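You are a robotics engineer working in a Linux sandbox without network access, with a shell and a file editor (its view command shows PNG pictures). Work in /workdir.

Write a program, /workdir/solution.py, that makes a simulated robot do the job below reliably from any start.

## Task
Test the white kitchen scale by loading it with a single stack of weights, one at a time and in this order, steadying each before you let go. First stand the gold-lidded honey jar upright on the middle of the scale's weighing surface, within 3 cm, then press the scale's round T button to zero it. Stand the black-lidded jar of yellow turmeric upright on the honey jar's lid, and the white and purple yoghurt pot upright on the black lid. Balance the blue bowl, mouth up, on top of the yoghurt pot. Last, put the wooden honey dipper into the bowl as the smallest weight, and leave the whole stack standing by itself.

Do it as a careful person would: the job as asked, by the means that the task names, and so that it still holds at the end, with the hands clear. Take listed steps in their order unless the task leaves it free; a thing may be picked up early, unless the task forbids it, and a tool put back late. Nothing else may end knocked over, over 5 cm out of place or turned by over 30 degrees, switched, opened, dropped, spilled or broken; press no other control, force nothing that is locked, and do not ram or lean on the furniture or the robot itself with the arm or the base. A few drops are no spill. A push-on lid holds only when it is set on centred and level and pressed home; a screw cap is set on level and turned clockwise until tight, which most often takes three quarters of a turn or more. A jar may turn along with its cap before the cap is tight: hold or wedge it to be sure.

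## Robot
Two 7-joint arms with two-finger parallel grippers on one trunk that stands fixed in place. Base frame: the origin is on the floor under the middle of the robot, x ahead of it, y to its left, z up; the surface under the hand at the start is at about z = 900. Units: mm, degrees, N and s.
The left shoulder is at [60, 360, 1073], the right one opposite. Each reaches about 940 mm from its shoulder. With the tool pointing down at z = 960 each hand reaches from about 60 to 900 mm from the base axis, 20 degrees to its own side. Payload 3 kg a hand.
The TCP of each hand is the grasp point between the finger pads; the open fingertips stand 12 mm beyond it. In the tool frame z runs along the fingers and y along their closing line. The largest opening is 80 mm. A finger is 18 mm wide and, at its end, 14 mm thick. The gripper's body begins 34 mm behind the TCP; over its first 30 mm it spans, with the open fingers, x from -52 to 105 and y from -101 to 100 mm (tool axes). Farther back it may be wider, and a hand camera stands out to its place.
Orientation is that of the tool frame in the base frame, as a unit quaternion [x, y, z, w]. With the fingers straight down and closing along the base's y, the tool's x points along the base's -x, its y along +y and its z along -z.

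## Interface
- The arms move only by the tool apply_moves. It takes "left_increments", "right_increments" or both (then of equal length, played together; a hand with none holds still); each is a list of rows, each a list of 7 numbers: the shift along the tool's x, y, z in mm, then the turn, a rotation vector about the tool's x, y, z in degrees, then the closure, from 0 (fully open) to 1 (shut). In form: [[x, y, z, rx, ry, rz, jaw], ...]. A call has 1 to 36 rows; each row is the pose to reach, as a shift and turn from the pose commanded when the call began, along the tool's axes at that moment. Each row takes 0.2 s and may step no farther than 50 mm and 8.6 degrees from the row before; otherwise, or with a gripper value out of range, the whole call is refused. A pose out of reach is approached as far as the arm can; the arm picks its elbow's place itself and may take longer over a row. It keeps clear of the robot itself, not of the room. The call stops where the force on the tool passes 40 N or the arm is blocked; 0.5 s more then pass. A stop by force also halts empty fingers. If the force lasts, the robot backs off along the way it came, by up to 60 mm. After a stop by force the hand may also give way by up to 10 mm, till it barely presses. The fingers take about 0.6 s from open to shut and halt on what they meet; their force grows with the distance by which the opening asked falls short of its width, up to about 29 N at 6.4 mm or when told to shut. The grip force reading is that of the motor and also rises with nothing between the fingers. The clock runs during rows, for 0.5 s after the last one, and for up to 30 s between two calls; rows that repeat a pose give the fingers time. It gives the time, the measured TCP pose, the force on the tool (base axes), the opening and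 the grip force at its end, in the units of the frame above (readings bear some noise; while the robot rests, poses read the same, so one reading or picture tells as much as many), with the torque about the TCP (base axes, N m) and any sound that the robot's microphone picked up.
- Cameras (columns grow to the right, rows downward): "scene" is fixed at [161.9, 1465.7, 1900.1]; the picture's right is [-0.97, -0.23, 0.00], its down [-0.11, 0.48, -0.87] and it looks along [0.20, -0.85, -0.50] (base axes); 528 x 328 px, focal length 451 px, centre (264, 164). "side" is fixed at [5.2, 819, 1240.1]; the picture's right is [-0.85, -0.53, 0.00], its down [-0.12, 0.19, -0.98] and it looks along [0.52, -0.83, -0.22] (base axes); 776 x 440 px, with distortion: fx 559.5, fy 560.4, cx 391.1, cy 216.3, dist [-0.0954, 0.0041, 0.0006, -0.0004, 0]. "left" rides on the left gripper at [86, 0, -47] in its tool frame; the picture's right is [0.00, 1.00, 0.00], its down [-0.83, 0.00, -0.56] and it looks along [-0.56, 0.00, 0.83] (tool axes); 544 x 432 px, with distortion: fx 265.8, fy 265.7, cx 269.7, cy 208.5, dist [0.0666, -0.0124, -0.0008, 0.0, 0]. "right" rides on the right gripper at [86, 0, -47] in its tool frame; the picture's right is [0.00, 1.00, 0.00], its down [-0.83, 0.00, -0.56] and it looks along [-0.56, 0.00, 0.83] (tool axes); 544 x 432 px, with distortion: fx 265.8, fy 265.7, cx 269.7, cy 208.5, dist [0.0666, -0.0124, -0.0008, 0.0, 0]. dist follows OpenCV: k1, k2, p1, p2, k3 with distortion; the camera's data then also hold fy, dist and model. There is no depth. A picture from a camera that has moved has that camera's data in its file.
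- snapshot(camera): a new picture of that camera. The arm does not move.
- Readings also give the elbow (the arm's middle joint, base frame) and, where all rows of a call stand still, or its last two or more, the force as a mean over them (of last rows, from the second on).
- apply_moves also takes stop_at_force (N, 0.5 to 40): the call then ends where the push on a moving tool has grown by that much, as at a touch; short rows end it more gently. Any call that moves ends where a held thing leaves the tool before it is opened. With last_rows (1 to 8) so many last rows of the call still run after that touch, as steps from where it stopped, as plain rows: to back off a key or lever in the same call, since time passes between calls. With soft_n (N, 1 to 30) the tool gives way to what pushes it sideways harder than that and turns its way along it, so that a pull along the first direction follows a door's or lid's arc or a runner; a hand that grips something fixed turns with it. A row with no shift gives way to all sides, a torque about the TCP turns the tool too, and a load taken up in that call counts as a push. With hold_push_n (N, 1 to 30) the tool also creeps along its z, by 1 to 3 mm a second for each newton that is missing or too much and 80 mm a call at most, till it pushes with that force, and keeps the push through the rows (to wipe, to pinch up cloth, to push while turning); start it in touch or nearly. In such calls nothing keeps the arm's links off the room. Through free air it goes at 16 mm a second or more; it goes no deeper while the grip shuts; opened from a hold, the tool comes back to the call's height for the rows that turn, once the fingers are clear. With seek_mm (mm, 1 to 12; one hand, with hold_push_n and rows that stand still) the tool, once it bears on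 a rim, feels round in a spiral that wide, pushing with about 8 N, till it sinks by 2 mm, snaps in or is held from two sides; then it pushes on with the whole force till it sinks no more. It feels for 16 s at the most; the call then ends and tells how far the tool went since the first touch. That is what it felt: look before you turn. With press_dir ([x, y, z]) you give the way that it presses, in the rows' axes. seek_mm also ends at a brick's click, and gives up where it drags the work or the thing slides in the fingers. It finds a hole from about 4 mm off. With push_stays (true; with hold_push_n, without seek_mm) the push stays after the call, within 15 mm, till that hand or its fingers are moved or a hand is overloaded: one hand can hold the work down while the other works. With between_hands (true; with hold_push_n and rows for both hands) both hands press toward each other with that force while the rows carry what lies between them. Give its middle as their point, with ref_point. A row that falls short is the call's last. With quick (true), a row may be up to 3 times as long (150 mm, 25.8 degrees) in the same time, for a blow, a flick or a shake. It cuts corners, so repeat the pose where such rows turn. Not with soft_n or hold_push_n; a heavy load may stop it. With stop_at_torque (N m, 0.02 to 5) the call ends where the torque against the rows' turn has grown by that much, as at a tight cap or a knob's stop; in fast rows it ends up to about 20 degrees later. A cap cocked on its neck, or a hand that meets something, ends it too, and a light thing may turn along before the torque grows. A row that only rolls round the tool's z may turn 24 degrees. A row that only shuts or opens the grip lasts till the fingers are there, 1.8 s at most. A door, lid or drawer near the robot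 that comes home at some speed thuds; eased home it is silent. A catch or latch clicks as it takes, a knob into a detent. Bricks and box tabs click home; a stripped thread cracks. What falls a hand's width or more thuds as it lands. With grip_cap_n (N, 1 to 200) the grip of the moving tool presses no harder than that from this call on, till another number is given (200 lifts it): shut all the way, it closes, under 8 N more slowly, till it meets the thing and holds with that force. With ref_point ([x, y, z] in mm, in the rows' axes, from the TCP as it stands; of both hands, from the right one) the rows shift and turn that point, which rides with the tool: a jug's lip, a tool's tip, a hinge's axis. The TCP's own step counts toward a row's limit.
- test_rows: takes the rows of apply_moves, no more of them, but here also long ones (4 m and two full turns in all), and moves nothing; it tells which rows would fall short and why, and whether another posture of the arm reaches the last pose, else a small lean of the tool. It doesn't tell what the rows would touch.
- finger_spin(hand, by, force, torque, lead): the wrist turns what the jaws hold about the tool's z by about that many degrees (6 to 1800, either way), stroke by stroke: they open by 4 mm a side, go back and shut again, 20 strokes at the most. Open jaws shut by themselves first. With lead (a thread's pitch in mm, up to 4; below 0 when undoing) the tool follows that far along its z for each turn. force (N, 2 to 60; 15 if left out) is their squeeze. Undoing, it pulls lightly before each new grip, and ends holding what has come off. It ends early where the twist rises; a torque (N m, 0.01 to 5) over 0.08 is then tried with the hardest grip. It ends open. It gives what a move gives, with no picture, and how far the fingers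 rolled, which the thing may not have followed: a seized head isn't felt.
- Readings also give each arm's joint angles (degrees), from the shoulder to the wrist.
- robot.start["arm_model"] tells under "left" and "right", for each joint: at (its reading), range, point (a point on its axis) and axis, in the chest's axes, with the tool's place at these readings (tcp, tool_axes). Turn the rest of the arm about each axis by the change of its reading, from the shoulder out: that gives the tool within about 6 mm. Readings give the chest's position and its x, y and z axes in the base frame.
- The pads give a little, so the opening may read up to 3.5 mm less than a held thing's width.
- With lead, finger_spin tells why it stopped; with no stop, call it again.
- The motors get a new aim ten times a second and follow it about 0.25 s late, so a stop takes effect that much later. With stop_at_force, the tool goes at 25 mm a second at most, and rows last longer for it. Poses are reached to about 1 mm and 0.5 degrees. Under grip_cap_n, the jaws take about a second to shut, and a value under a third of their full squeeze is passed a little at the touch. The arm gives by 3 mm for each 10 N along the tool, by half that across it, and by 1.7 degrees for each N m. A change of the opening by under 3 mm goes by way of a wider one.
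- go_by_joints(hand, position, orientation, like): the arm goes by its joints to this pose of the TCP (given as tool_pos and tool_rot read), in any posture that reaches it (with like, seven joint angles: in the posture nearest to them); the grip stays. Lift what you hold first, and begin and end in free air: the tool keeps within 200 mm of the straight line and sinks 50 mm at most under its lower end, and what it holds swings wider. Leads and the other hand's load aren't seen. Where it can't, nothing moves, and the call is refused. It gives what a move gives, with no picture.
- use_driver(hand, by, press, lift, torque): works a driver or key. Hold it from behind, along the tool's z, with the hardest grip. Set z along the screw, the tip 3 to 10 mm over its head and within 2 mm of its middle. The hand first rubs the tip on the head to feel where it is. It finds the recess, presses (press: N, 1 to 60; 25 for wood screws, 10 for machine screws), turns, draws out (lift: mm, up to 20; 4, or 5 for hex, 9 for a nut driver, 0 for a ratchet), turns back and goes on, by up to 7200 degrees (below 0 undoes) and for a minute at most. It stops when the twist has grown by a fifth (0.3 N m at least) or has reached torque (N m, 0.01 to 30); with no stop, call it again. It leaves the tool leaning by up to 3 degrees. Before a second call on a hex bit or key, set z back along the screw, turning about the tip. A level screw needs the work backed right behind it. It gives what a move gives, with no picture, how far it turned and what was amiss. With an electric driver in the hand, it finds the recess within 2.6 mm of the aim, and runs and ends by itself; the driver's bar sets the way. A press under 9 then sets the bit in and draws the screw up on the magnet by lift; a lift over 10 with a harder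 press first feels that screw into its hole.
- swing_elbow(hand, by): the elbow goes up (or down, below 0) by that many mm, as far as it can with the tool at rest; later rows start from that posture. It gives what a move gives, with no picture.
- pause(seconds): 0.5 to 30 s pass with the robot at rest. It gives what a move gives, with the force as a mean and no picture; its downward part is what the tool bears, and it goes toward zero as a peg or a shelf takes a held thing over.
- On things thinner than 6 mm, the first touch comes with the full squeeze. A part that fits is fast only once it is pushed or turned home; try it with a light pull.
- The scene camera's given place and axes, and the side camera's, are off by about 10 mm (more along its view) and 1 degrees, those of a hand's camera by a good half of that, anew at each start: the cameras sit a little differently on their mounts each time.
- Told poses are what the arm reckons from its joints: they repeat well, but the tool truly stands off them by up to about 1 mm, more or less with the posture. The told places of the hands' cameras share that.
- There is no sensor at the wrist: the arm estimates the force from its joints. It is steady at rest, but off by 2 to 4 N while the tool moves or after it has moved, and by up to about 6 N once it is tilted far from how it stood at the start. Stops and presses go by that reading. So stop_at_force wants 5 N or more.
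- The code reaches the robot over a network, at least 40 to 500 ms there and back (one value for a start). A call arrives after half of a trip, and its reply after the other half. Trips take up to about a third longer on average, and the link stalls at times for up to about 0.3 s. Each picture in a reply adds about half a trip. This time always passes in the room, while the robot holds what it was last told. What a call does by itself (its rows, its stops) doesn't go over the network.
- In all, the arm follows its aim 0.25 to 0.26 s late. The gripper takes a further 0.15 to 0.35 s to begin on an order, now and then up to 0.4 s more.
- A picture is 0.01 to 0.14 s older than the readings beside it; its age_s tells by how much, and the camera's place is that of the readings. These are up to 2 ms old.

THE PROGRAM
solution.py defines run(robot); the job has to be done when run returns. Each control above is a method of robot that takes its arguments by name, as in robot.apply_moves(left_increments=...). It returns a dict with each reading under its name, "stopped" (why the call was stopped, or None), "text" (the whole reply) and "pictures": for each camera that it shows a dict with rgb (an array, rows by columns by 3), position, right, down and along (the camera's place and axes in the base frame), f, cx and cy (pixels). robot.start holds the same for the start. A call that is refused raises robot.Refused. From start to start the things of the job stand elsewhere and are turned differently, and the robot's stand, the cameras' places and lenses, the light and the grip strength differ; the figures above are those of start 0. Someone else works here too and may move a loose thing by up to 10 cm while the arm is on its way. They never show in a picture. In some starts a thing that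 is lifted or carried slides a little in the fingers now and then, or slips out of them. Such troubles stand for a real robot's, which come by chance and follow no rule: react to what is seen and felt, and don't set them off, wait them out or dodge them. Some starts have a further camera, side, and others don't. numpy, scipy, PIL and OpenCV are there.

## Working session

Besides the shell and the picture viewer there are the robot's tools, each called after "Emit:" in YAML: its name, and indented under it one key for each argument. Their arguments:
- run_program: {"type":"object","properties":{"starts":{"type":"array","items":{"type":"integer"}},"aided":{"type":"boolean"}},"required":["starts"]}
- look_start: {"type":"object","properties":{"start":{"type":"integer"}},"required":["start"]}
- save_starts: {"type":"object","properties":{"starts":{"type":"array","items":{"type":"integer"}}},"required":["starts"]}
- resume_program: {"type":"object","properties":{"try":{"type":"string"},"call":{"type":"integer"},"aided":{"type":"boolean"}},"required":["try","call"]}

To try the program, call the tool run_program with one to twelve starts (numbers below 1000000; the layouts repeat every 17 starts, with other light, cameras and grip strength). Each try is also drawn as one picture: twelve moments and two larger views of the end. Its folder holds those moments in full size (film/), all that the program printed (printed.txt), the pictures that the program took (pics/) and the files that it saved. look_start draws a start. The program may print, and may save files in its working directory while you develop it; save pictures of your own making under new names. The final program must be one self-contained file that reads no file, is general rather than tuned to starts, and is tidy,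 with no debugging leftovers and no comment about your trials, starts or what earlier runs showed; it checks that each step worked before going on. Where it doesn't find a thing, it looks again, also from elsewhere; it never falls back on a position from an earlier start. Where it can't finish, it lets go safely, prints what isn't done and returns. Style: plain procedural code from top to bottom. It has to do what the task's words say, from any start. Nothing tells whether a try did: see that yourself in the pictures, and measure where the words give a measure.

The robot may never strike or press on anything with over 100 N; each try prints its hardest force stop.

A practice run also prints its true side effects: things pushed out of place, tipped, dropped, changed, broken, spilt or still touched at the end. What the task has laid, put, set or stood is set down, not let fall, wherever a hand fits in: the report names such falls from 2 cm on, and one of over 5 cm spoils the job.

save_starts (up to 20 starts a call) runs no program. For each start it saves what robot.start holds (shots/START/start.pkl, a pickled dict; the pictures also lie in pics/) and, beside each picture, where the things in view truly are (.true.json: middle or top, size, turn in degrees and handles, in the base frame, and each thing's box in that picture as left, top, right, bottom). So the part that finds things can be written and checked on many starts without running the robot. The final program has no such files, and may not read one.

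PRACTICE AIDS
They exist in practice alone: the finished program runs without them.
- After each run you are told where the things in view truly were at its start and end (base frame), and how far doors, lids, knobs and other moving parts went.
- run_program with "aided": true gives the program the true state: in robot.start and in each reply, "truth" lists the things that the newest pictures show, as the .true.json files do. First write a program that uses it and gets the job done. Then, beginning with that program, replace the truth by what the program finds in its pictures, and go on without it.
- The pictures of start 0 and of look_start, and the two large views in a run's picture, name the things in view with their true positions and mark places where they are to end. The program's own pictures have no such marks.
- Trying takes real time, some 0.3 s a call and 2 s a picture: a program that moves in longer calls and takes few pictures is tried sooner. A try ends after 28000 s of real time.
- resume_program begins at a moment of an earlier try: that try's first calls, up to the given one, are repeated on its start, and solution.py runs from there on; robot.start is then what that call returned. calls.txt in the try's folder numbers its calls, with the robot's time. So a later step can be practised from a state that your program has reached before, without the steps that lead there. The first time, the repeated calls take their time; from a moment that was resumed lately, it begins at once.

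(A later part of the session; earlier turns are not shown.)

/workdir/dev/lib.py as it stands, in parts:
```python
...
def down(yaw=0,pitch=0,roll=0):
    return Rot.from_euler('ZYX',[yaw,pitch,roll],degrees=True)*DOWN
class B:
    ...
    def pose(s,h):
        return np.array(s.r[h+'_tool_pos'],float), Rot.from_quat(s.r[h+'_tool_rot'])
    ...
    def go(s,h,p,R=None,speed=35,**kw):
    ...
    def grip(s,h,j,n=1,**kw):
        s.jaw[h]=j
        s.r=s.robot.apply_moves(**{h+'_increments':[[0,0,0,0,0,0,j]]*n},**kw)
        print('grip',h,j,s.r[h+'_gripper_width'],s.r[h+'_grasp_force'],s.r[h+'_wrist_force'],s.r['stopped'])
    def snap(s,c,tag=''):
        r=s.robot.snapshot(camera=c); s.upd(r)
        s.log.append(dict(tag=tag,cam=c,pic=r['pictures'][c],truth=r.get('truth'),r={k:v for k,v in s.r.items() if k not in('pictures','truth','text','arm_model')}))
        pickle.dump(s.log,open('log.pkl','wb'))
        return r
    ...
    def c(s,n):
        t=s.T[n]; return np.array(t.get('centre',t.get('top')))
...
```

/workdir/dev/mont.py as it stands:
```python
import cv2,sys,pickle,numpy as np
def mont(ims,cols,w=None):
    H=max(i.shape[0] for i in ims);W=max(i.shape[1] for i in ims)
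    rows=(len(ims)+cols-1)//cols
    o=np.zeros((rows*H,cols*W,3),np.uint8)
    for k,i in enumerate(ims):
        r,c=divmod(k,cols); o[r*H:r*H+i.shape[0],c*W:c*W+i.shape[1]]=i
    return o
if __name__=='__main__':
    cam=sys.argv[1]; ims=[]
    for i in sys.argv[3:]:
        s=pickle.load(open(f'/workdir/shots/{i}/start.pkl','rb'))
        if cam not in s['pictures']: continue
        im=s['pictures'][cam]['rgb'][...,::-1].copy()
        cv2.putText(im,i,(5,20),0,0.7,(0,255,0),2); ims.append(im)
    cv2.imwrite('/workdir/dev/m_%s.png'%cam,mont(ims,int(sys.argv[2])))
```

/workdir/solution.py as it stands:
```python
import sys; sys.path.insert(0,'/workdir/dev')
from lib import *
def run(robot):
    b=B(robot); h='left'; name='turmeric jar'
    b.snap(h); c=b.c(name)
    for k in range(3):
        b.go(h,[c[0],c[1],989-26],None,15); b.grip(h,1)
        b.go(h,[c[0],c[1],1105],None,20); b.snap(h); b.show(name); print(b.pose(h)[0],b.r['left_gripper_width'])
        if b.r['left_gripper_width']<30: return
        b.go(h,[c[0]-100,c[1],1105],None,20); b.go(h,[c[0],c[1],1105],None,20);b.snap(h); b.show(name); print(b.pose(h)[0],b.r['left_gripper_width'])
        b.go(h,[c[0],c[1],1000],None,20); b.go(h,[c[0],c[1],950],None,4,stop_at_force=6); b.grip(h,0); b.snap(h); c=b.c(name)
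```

View /workdir/dev/v.png

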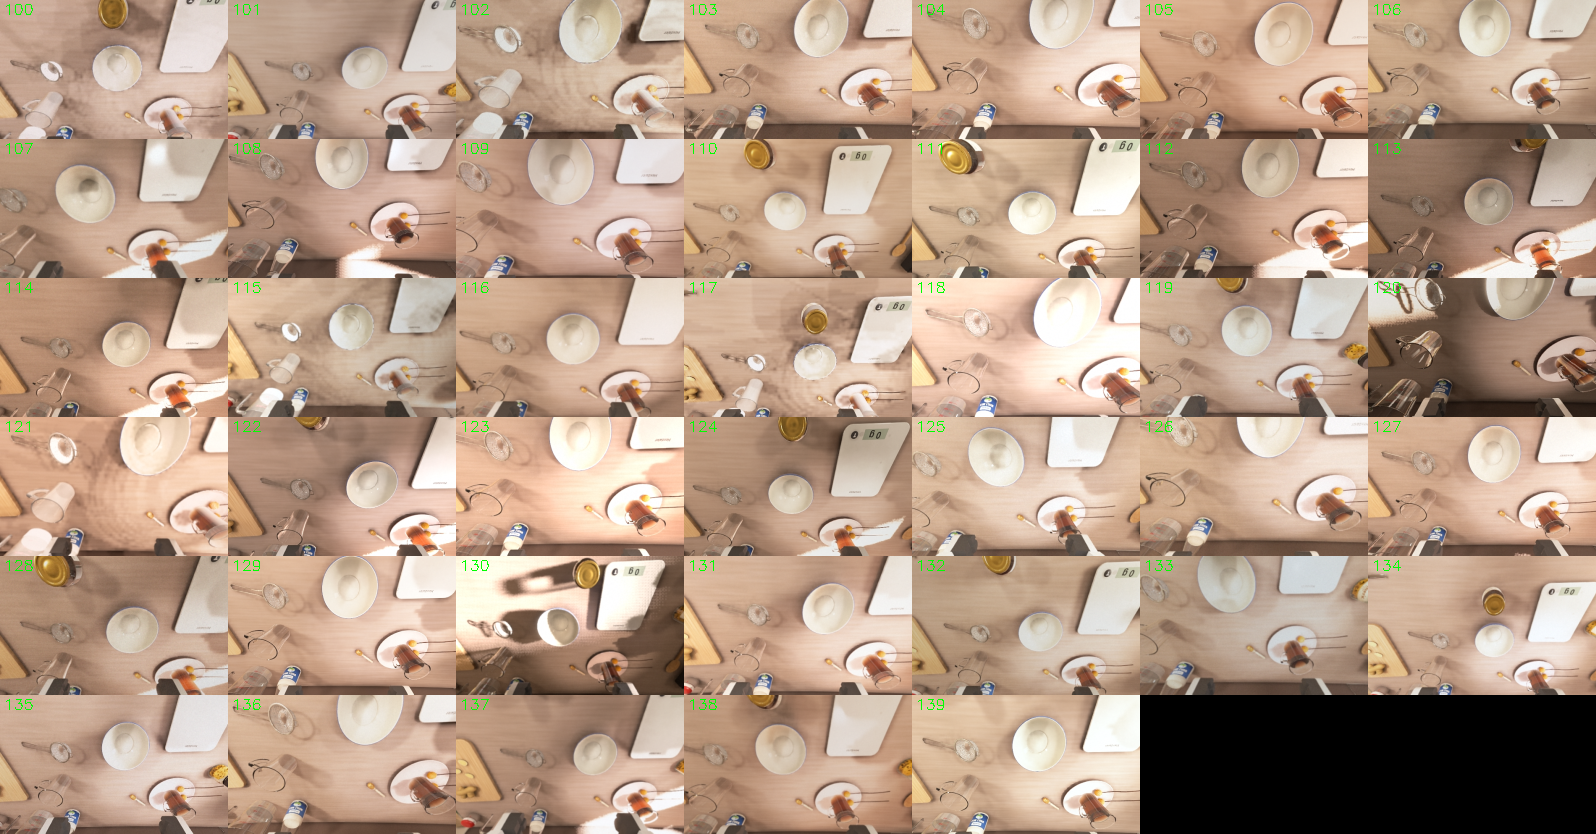

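```bash
cd /workdir; ls; ls dev runs; cat dev/lib.py; cat dev/aid1.py
```

```text
dev
pics
runs
shots
solution.py
start0
dev:
__pycache__
aid1.py
dist.py
lib.py
m_left.png
m_right.png
m_scene.png
m_side.png
mont.py
tab.py
tr.py
v.png
view.py

runs:
002_start0
003_start0
004_start0
005_start0
005_start15
006_start1
006_start10
006_start11
006_start12
006_start2
006_start3
006_start4
006_start5
006_start6
006_start7
006_start8
006_start9
007_start11
008_start11
009_start2
import numpy as np, pickle, os, time
from scipy.spatial.transform import Rotation as Rot
np.set_printoptions(precision=1,suppress=True,linewidth=200)
DOWN=Rot.from_quat([0,1,0,0])
def down(yaw=0,pitch=0,roll=0):
    return Rot.from_euler('ZYX',[yaw,pitch,roll],degrees=True)*DOWN
class B:
    def __init__(s,robot):
        s.robot=robot; s.r=robot.start; s.jaw={'left':0,'right':0}; s.log=[]; s.T={}
        for h in s.jaw:
            if s.r[h+'_grasp_force']>5: s.jaw[h]=1
        s.upd(robot.start)
    def upd(s,r):
        for t in r.get('truth',[]):
            if t['name']=='lid' and t['size'][0]<50: continue
            s.T[t['name']]=t
    def pose(s,h):
        return np.array(s.r[h+'_tool_pos'],float), Rot.from_quat(s.r[h+'_tool_rot'])
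    def rows(s,h,p,R,speed=35,n=None):
        p0,R0=s.pose(h)
        d=R0.inv().apply(np.array(p)-p0); w=np.degrees((R0.inv()*R).as_rotvec())
        n=n or int(max(np.linalg.norm(d)/speed,np.linalg.norm(w)/(speed*.2))*1.25)+2
        u=np.linspace(0,1,n+1); v=np.minimum(1,np.minimum(u[1:],1-u[:-1])/0.2); f=np.cumsum(v)/v.sum()
        return [list(d*k)+list(w*k)+[s.jaw[h]] for k in f]
    def go(s,h,p,R=None,speed=35,**kw):
        R=R or s.pose(h)[1]
        while True:
            rows=s.rows(h,p,R,speed)
            s.r=s.robot.apply_moves(**{h+'_increments':rows[:36]},**kw)
            if s.r['stopped'] or len(rows)<=36: break
        q,Q=s.pose(h)
        e=np.linalg.norm(q-p); a=np.degrees((Q.inv()*R).magnitude())
        if s.r['stopped'] or e>2 or a>1: print('go',h,np.array(p),'->',q,'ang %.1f'%a,s.r['stopped'],s.r[h+'_wrist_force'])
        return s.r['stopped']
    def grip(s,h,j,n=1,**kw):
        s.jaw[h]=j
        s.r=s.robot.apply_moves(**{h+'_increments':[[0,0,0,0,0,0,j]]*n},**kw)
        print('grip',h,j,s.r[h+'_gripper_width'],s.r[h+'_grasp_force'],s.r[h+'_wrist_force'],s.r['stopped'])
    def snap(s,c,tag=''):
        r=s.robot.snapshot(camera=c); s.upd(r)
        s.log.append(dict(tag=tag,cam=c,pic=r['pictures'][c],truth=r.get('truth'),r={k:v for k,v in s.r.items() if k not in('pictures','truth','text','arm_model')}))
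        pickle.dump(s.log,open('log.pkl','wb'))
        return r
    def show(s,*names):
        for n in names:
            t=s.T.get(n)
            if t: print('   ',n,t.get('centre',t.get('top')),'yaw',t.get('yaw'),'tilt',t.get('tilt'),t.get('foot_top_z'),t.get('now',''))
    def c(s,n):
        t=s.T[n]; return np.array(t.get('centre',t.get('top')))
    def ok(s,h,*poses):
        p0,R0=s.pose(h)
        rows=[list(R0.inv().apply(np.array(p)-p0))+list(np.degrees((R0.inv()*R).as_rotvec()))+[s.jaw[h]] for p,R in poses]
        return s.robot.test_rows(**{h+'_increments':rows})['text']
    def rest(s,h):
        s.r=s.robot.pause(seconds=0.6); print('rest',h,s.pose(h)[0],s.r[h+'_mean force'],s.r[h+'_ft_torque'],s.r[h+'_gripper_width'])
import sys; sys.path.insert(0,'/workdir/dev')
from lib import *
JOB=['honey jar','turmeric jar','yoghurt pot','cereal bowl','honey dipper','kitchen scale pan']
class Spy:
    def __init__(s,robot):
        s.robot=robot; s.start=robot.start; s.Refused=robot.Refused; s.n=0; s.tr=[]
    def __getattr__(s,name):
        def f(**kw):
            r=getattr(s.robot,name)(**kw); s.n+=1
            s.tr.append((s.n,name,{k:v for k,v in r.items() if k not in('pictures','text')}))
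            return r
        return f
CAM=np.array([86,0,-47.]); ALONG=np.array([-0.562,0,0.827])
def eye(target,dist,yaw,pitch,du=0,dv=-0.15):
    R=down(yaw,pitch)
    ray=ALONG+du*np.array([0,1,0])+dv*np.array([-0.827,0,-0.562]); ray/=np.linalg.norm(ray)
    return np.array(target)-R.apply(CAM+ray*dist),R
def run(robot):
    spy=Spy(robot); sys.stdout=open('out.txt','w',buffering=1)
    try: job(spy)
    finally: pickle.dump(spy.tr,open('trace.pkl','wb'))
def job(robot):
    b=B(robot); S={'left':1,'right':-1}
    park=lambda h: b.go(h,[350,S[h]*400,1290],down(0,20))
    for h in S: b.go(h,[430,S[h]*300,1300],down(0,25))
    for h in S: b.snap(h,'survey')
    for h in S: b.go(h,[560,S[h]*300,1290],down(0,12)); b.snap(h,'survey2'); park(h)
    for h in S:
        t=b.c('kitchen scale tare button'); s=S[h]
        for dist,yaw,pitch,du,dv in ((420,0,25,-0.5*s,-0.2),(260,-70*s,20,0,-0.3),(250,-10*s,0,-0.4*s,-0.5),(260,60*s,20,-0.3*s,-0.1),(400,40*s,30,0,-0.4)):
            p,R=eye(t,dist,yaw,pitch,du,dv); b.go(h,p,R); b.snap(h,'calib')
        park(h)
    top=918
    for name,h,H,dz in (('honey jar','right',99,9),('turmeric jar','left',89,9),('yoghurt pot','left',67,14)):
      for attempt in range(3):
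        print('=====',name,attempt,b.r['clock']); pan=b.c('kitchen scale pan')
        c=b.c(name); d=c-pan; yaw=0
        if np.linalg.norm(d[:2])<190 and abs(d[1])>abs(d[0]): yaw=-60*S[h]
        R=down(yaw)
        b.go(h,[c[0],c[1],1200],R)
        for k in range(3):
            b.go(h,*eye([c[0],c[1],900+H],220,yaw,15)); b.snap(h,name+' look'); c=b.c(name)
            b.go(h,[c[0],c[1],900+H+35],R); b.snap(h,name+' near'); c2=b.c(name)
            if np.linalg.norm(c2-c)<3: break
            c=c2; print('MOVED')
        if b.T[name]['tilt']>10: print('LYING'); return
        b.go(h,[c[0],c[1],900+H-dz],R,15); b.snap(h,name+' down'); b.show(name)
        b.grip(h,1); b.snap(h,name+' grip'); b.show(name)
        zt=max(top+25,1015)+H-dz
        st=b.go(h,[c[0],c[1],zt],R,20); b.snap(h,name+' lift'); b.show(name); print('w',b.r[h+'_gripper_width'])
        if not st and b.r[h+'_gripper_width']>30:
            pan=b.c('kitchen scale pan')
            st=b.go(h,[pan[0],pan[1],zt],down(0),25); b.snap(h,name+' over'); b.show(name); print('w',b.r[h+'_gripper_width'])
        if st or b.r[h+'_gripper_width']<30:
            print('LOST',b.r['text'][:300]); b.grip(h,0); b.go(h,b.pose(h)[0]+[0,0,80],down(0,20)); b.snap(h,name+' lost'); b.show(name); continue
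        b.go(h,[pan[0],pan[1],top+H-dz+18],None,15)
        b.go(h,[pan[0],pan[1],top+H-dz-10],None,3,stop_at_force=5); b.snap(h,name+' set'); b.show(name)
        b.grip(h,0); b.go(h,[pan[0],pan[1],top+H+40],None,20)
        b.go(h,*eye([pan[0],pan[1],top+H],200,0,5)); b.snap(h,name+' placed'); b.show(name)
        top+=H
        if name=='honey jar':
            t=b.c('kitchen scale tare button'); R=down(28)
            b.go(h,[t[0],t[1],1080],down(0,20)); b.snap(h,'display')
            b.grip(h,1)
            b.go(h,[t[0],t[1],1060],R);b.go(h,[t[0],t[1],945],R)
            b.go(h,[t[0],t[1],920],R,3,stop_at_force=8)
            b.go(h,[t[0],t[1],1080],R); b.grip(h,0); b.go(h,[t[0],t[1],1080],down(0,20)); b.snap(h,'display')
        park(h); break
    h='right'; name='cereal bowl'
    for attempt in range(3):
        print('=====',name,attempt,b.r['clock'])
        c=b.c(name); yaw=-25; R=down(yaw,0,21); u=Rot.from_euler('z',yaw,degrees=True).apply([0,-1,0]); z=R.apply([0,0,1])
        b.jaw[h]=0
        for k in range(3):
            b.go(h,*eye([c[0],c[1],968],260,0,20,0.2)); b.snap(h,name+' look'); c=b.c(name)
            p=np.array([c[0],c[1],968-19])+u*68.5; b.jaw[h]=0.5
            b.go(h,p-z*70,R); b.snap(h,name+' near'); c2=b.c(name)
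            if np.linalg.norm(c2-c)<3: break
            c=c2; print('MOVED')
        if b.T[name]['tilt']>10: print('LYING'); return
        b.go(h,p,R,12); b.grip(h,1); b.snap(h,name+' grip'); b.show(name); home=c
        st=b.go(h,p+[0,0,top-900+25],R,20); b.snap(h,name+' lift'); b.show(name)
        if not st and b.r[h+'_gripper_width']>5:
            y=b.c('yoghurt pot'); q=np.array([y[0],y[1],top+68-19])+u*68.5
            st=b.go(h,q+[0,0,25],R,20); b.snap(h,name+' over'); b.show(name)
        if st or b.r[h+'_gripper_width']<5:
            print('LOST',b.r['text'][:300]); b.grip(h,0); b.go(h,b.pose(h)[0]+[0,0,60],down(0,20)); b.snap(h,name+' lost'); b.show(name); continue
        b.go('left',*eye([y[0],y[1],top+68+25],300,-60,-25,0,-0.2)); b.snap('left','bowl watch'); b.show(name)
        e=np.array([y[0],y[1],top+34])-b.c(name); q=b.pose(h)[0]+e
        b.go(h,q+[0,0,6],R,8); b.go(h,q+[0,0,-1],R,2,stop_at_force=5); b.snap('left','bowl set'); b.show(name)
        b.grip(h,0.65); b.go(h,b.pose(h)[0]-z*60,R,10); b.snap('left','bowl placed'); b.show(name,'yoghurt pot','turmeric jar')
        break
    park('left'); b.jaw[h]=0; park(h)
    name='honey dipper'
    b.go(h,[560,-300,1200],down(10,5)); b.snap(h,'dipper far')
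    for attempt in range(4):
        print('=====',name,attempt,b.r['clock'])
        c=b.c(name); b.go(h,*eye(c,240,15,-12,0,0)); b.snap(h,'dipper look'); b.show(name)
        c=b.c(name); a=b.T[name]['yaw']; ax=np.array([np.cos(np.radians(a)),np.sin(np.radians(a)),0]); yaw=(a+90)%180-90
        far=np.hypot(c[0]-60,c[1]+360)>790
        p=np.array([c[0],c[1],913])+ax*(38 if far else 8); R=down(yaw-(15 if far else 0),-20 if far else 0); b.jaw[h]=0.45
        b.go(h,p+[-20*far,0,70],R); b.snap(h,'dipper near'); b.show(name)
        if np.linalg.norm(b.c(name)-c)>3: print('MOVED'); continue
        b.go(h,p,R,10); b.grip(h,1); b.snap(h,'dipper grip'); b.show(name)
        b.go(h,p+[-30*far,-20*far,60],R,15); b.snap(h,'dipper lift'); b.show(name)
        if b.r[h+'_gripper_width']<3: print('LOST'); continue
        if far:
            b.go(h,[home[0]+60,home[1]-60,960],R); b.go(h,[home[0]+60,home[1]-60,914],R,10); b.grip(h,0.45); b.go(h,[home[0]+60,home[1]-60,1050],R); b.snap(h,'dipper moved'); b.show(name); continue
        b.go(h,[home[0],home[1]-60,1050],down(-10)); b.go(h,[home[0]-30,home[1]-60,1290],down(-10))
        w=b.c('cereal bowl'); R=down(45)
        b.go(h,[w[0],w[1],top+68+35],R); b.snap(h,'dipper over'); b.show(name)
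        if b.r[h+'_gripper_width']<3: print('LOST'); b.go(h,[home[0]-30,home[1]-60,1290],down(-10)); b.go(h,[560,-300,1200],down(10,5)); b.snap(h,'dipper far'); continue
        b.go(h,[w[0]-5,w[1]-5,top+68-22],R,5,stop_at_force=5); b.snap(h,'dipper set'); b.show(name)
        b.grip(h,0.72); b.go(h,[w[0]-5,w[1]-5,top+68+35],R,10); b.snap(h,'dipper placed'); b.show(name,'cereal bowl')
        b.jaw[h]=0; b.go(h,*eye([w[0],w[1],top+68],200,45,-15)); b.snap(h,'final'); break
    park(h)
```

View /workdir/start0/pics/000_scene.png

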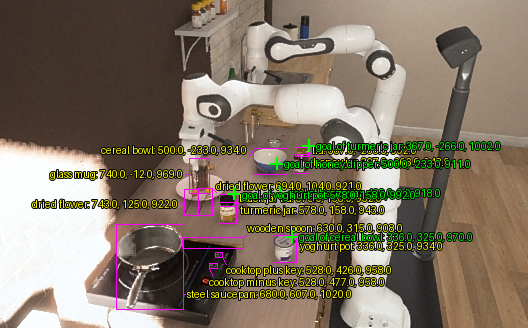

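```bash
cd /workdir; cat dev/view.py dev/tab.py; python3 - <<'E'
import pickle
L=pickle.load(open('runs/006_start1/log.pkl','rb'))
for i,l in enumerate(L): print(i,l['tag'],l['cam'],end=' | ')
print()
for t in L[0]['truth']: print(t)
print(L[0]['pic'].keys())
E
python3 dev/view.py runs/006_start1 1 2 0 1 2 3
```

```text
import sys,pickle,cv2,numpy as np
sys.path.insert(0,'/workdir/dev')
from mont import mont
L=pickle.load(open(sys.argv[1]+'/log.pkl','rb')); sc=float(sys.argv[2]); cols=int(sys.argv[3])
idx=[int(i) for i in sys.argv[4:]] or range(len(L))
ims=[]
for i in idx:
    im=cv2.resize(L[i]['pic']['rgb'][...,::-1],None,fx=sc,fy=sc,interpolation=cv2.INTER_AREA if sc<1 else cv2.INTER_CUBIC)
    cv2.putText(im,f"{i} {L[i]['tag']}",(3,14),0,0.5,(0,255,0),1); ims.append(im)
cv2.imwrite('/workdir/dev/v.png',mont(ims,cols))
import json,glob,pickle,sys
import numpy as np
def truth(i):
    d={}
    for f in glob.glob(f'/workdir/shots/{i}/pics/*.true.json'):
        for t in json.load(open(f))['things']:
            k=t['name']
            p=t.get('centre',t.get('top'))
            d[(k,tuple(p))]=t
    return list(d.values())
if __name__=='__main__':
  for i in sys.argv[1:]:
    s=pickle.load(open(f'/workdir/shots/{i}/start.pkl','rb'))
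    print('==',i,'L',s['left_tool_pos'],'R',s['right_tool_pos'],list(s['pictures']),s['chest position'], s['pictures']['left']['f'], s['pictures']['left']['rgb'].shape, s['pictures']['scene']['position'])
    for t in sorted(truth(i),key=lambda t:t['name']):
        if 'cooktop' in t['name']: continue
        print('   ',t['name'],t.get('centre',t.get('top')),t.get('size'),t.get('yaw'),t.get('tilt'),t.get('foot_top_z'))
0 survey left | 1 survey right | 2 survey2 left | 3 survey2 right | 4 calib left | 5 calib left | 6 calib left | 7 calib left | 8 calib left | 9 calib right | 10 calib right | 11 calib right | 12 calib right | 13 calib right | 14 honey jar look right | 15 honey jar near right | 16 honey jar down right | 17 honey jar grip right | 18 honey jar lift right | 19 honey jar over right | 20 honey jar set right | 21 honey jar placed right | 22 display right | 23 display right | 24 turmeric jar look left | 25 turmeric jar near left | 26 turmeric jar down left | 27 turmeric jar grip left | 28 turmeric jar lift left | 29 turmeric jar over left | 30 turmeric jar set left | 31 turmeric jar placed left | 32 yoghurt pot look left | 33 yoghurt pot near left | 34 yoghurt pot down left | 35 yoghurt pot grip left | 36 yoghurt pot lift left | 37 yoghurt pot over left | 38 yoghurt pot set left | 39 yoghurt pot placed left | 40 cereal bowl look right | 41 cereal bowl near right | 42 cereal bowl grip right | 43 cereal bowl lift right | 44 cereal bowl over right | 45 bowl watch left | 46 bowl set left | 47 bowl placed left | 48 dipper far right | 49 dipper look right | 50 dipper near right | 51 dipper grip right | 52 dipper lift right | 53 dipper moved right | 54 dipper look right | 55 dipper near right | 56 dipper grip right | 57 dipper lift right | 58 dipper over right | 59 dipper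 set right | 60 dipper placed right | 61 final right | 
{'name': 'honey jar', 'centre': [337.0, -388.0, 948.0], 'size': [70.0, 70.0, 96.0], 'yaw': 175.0, 'tilt': 0, 'foot_top_z': [900.0, 996.0]}
{'name': 'kitchen scale pan', 'top': [488.0, 50.0, 918.0], 'size': [146.0, 140.0], 'yaw': -90.0}
{'name': 'kitchen scale tare button', 'centre': [384.0, -5.0, 919.0], 'handles': [[384.0, -5.0, 921.0]], 'moves': 'slides', 'axis': [0.0, 0.0, -1.0], 'now': -0.0, 'shut_open': [0.0, 2.0]}
{'name': 'turmeric jar', 'centre': [617.0, 196.0, 943.0], 'size': [64.0, 64.0, 86.0], 'yaw': -144.0, 'tilt': 0, 'foot_top_z': [900.0, 986.0]}
{'name': 'lid', 'centre': [337.0, -388.0, 992.0], 'size': [60.0, 59.0, 14.0], 'yaw': 175.0, 'tilt': 0, 'foot_top_z': [985.0, 999.0]}
{'name': 'yoghurt pot', 'centre': [369.0, 286.0, 934.0], 'size': [68.0, 68.0, 67.0], 'yaw': -123.0, 'tilt': 0, 'foot_top_z': [900.0, 967.0]}
{'name': 'black jar lid', 'centre': [617.0, 196.0, 982.0], 'size': [54.0, 54.0, 15.0], 'yaw': -144.0, 'tilt': 0, 'foot_top_z': [974.0, 989.0]}
{'name': 'cereal bowl', 'centre': [550.0, -183.0, 934.0], 'size': [150.0, 148.0, 68.0], 'yaw': -90.0, 'tilt': 0, 'foot_top_z': [900.0, 968.0]}
{'name': 'honey dipper', 'centre': [827.0, -98.0, 908.0], 'size': [108.0, 22.0, 22.0], 'yaw': -132.0, 'tilt': 6, 'foot_top_z': [892.0, 924.0]}
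{'name': 'cooktop plus key', 'centre': [578.0, 476.0, 958.0], 'handles': [[578.0, 476.0, 959.0]], 'moves': 'slides', 'axis': [0.0, 0.0, -1.0], 'now': -0.0, 'shut_open': [0.0, 2.0]}
{'name': 'tea strainer', 'centre': [565.0, -450.0, 924.0], 'size': [184.0, 65.0, 47.0], 'yaw': 82.0, 'tilt': 0, 'foot_top_z': [900.0, 947.0], 'handles': [[559.0, -490.0, 914.0]]}
{'name': 'cooktop minus key', 'centre': [578.0, 527.0, 958.0], 'handles': [[578.0, 527.0, 959.0]], 'moves': 'slides', 'axis': [0.0, 0.0, -1.0], 'now': -0.0, 'shut_open': [0.0, 2.0]}
dict_keys(['position', 'right', 'down', 'along', 'f', 'cx', 'cy', 'fy', 'dist', 'model', 'age_s', 'rgb'])
```

View /workdir/dev/v.png

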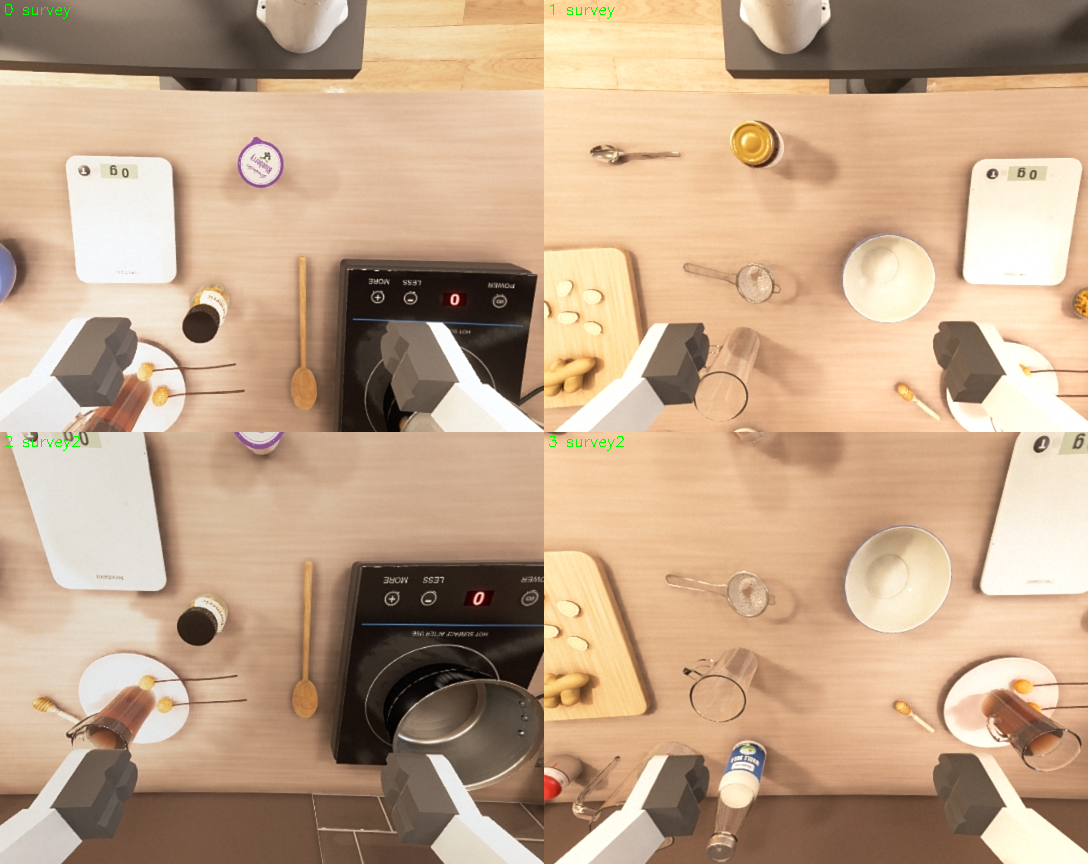

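```bash
cd /workdir; python3 - <<'E'
s=open('dev/aid1.py').read()
s=s.replace("(400,40*s,30,0,-0.4)):","(400,40*s,30,0,-0.4),(190,-90*s,0,0,0),(190,-10*s,0,0,0),(190,70*s,0,0,0)):")
s=s.replace("b.grip(h,0); b.go(h,[pan[0],pan[1],top+H+40],None,20)","b.go(h,b.pose(h)[0]-[0,0,1.2],None,3); b.grip(h,0); b.go(h,[pan[0],pan[1],top+H+40],None,20)")
s=s.replace("p=np.array([c[0],c[1],913])+ax","p=np.array([c[0],c[1],917 if far else 913])+ax")
s=s.replace("b.go(h,[560,-300,1200],down(10,5)); b.snap(h,'dipper far')\n    for","b.go(h,[560,-300,1200],down(10,5)); b.snap(h,'dipper far'); b.go(h,[640,-250,1250],down(10,8)); b.snap(h,'dipper far')\n    for")
open('solution.py','w').write(s)
open('dev/aid2.py','w').write(s)
E
grep -n "dipper far" solution.py | head -3
```

```text
95:    b.go(h,[560,-300,1200],down(10,5)); b.snap(h,'dipper far'); b.go(h,[640,-250,1250],down(10,8)); b.snap(h,'dipper far')
112:        if b.r[h+'_gripper_width']<3: print('LOST'); b.go(h,[home[0]-30,home[1]-60,1290],down(-10)); b.go(h,[560,-300,1200],down(10,5)); b.snap(h,'dipper far'); continue
```

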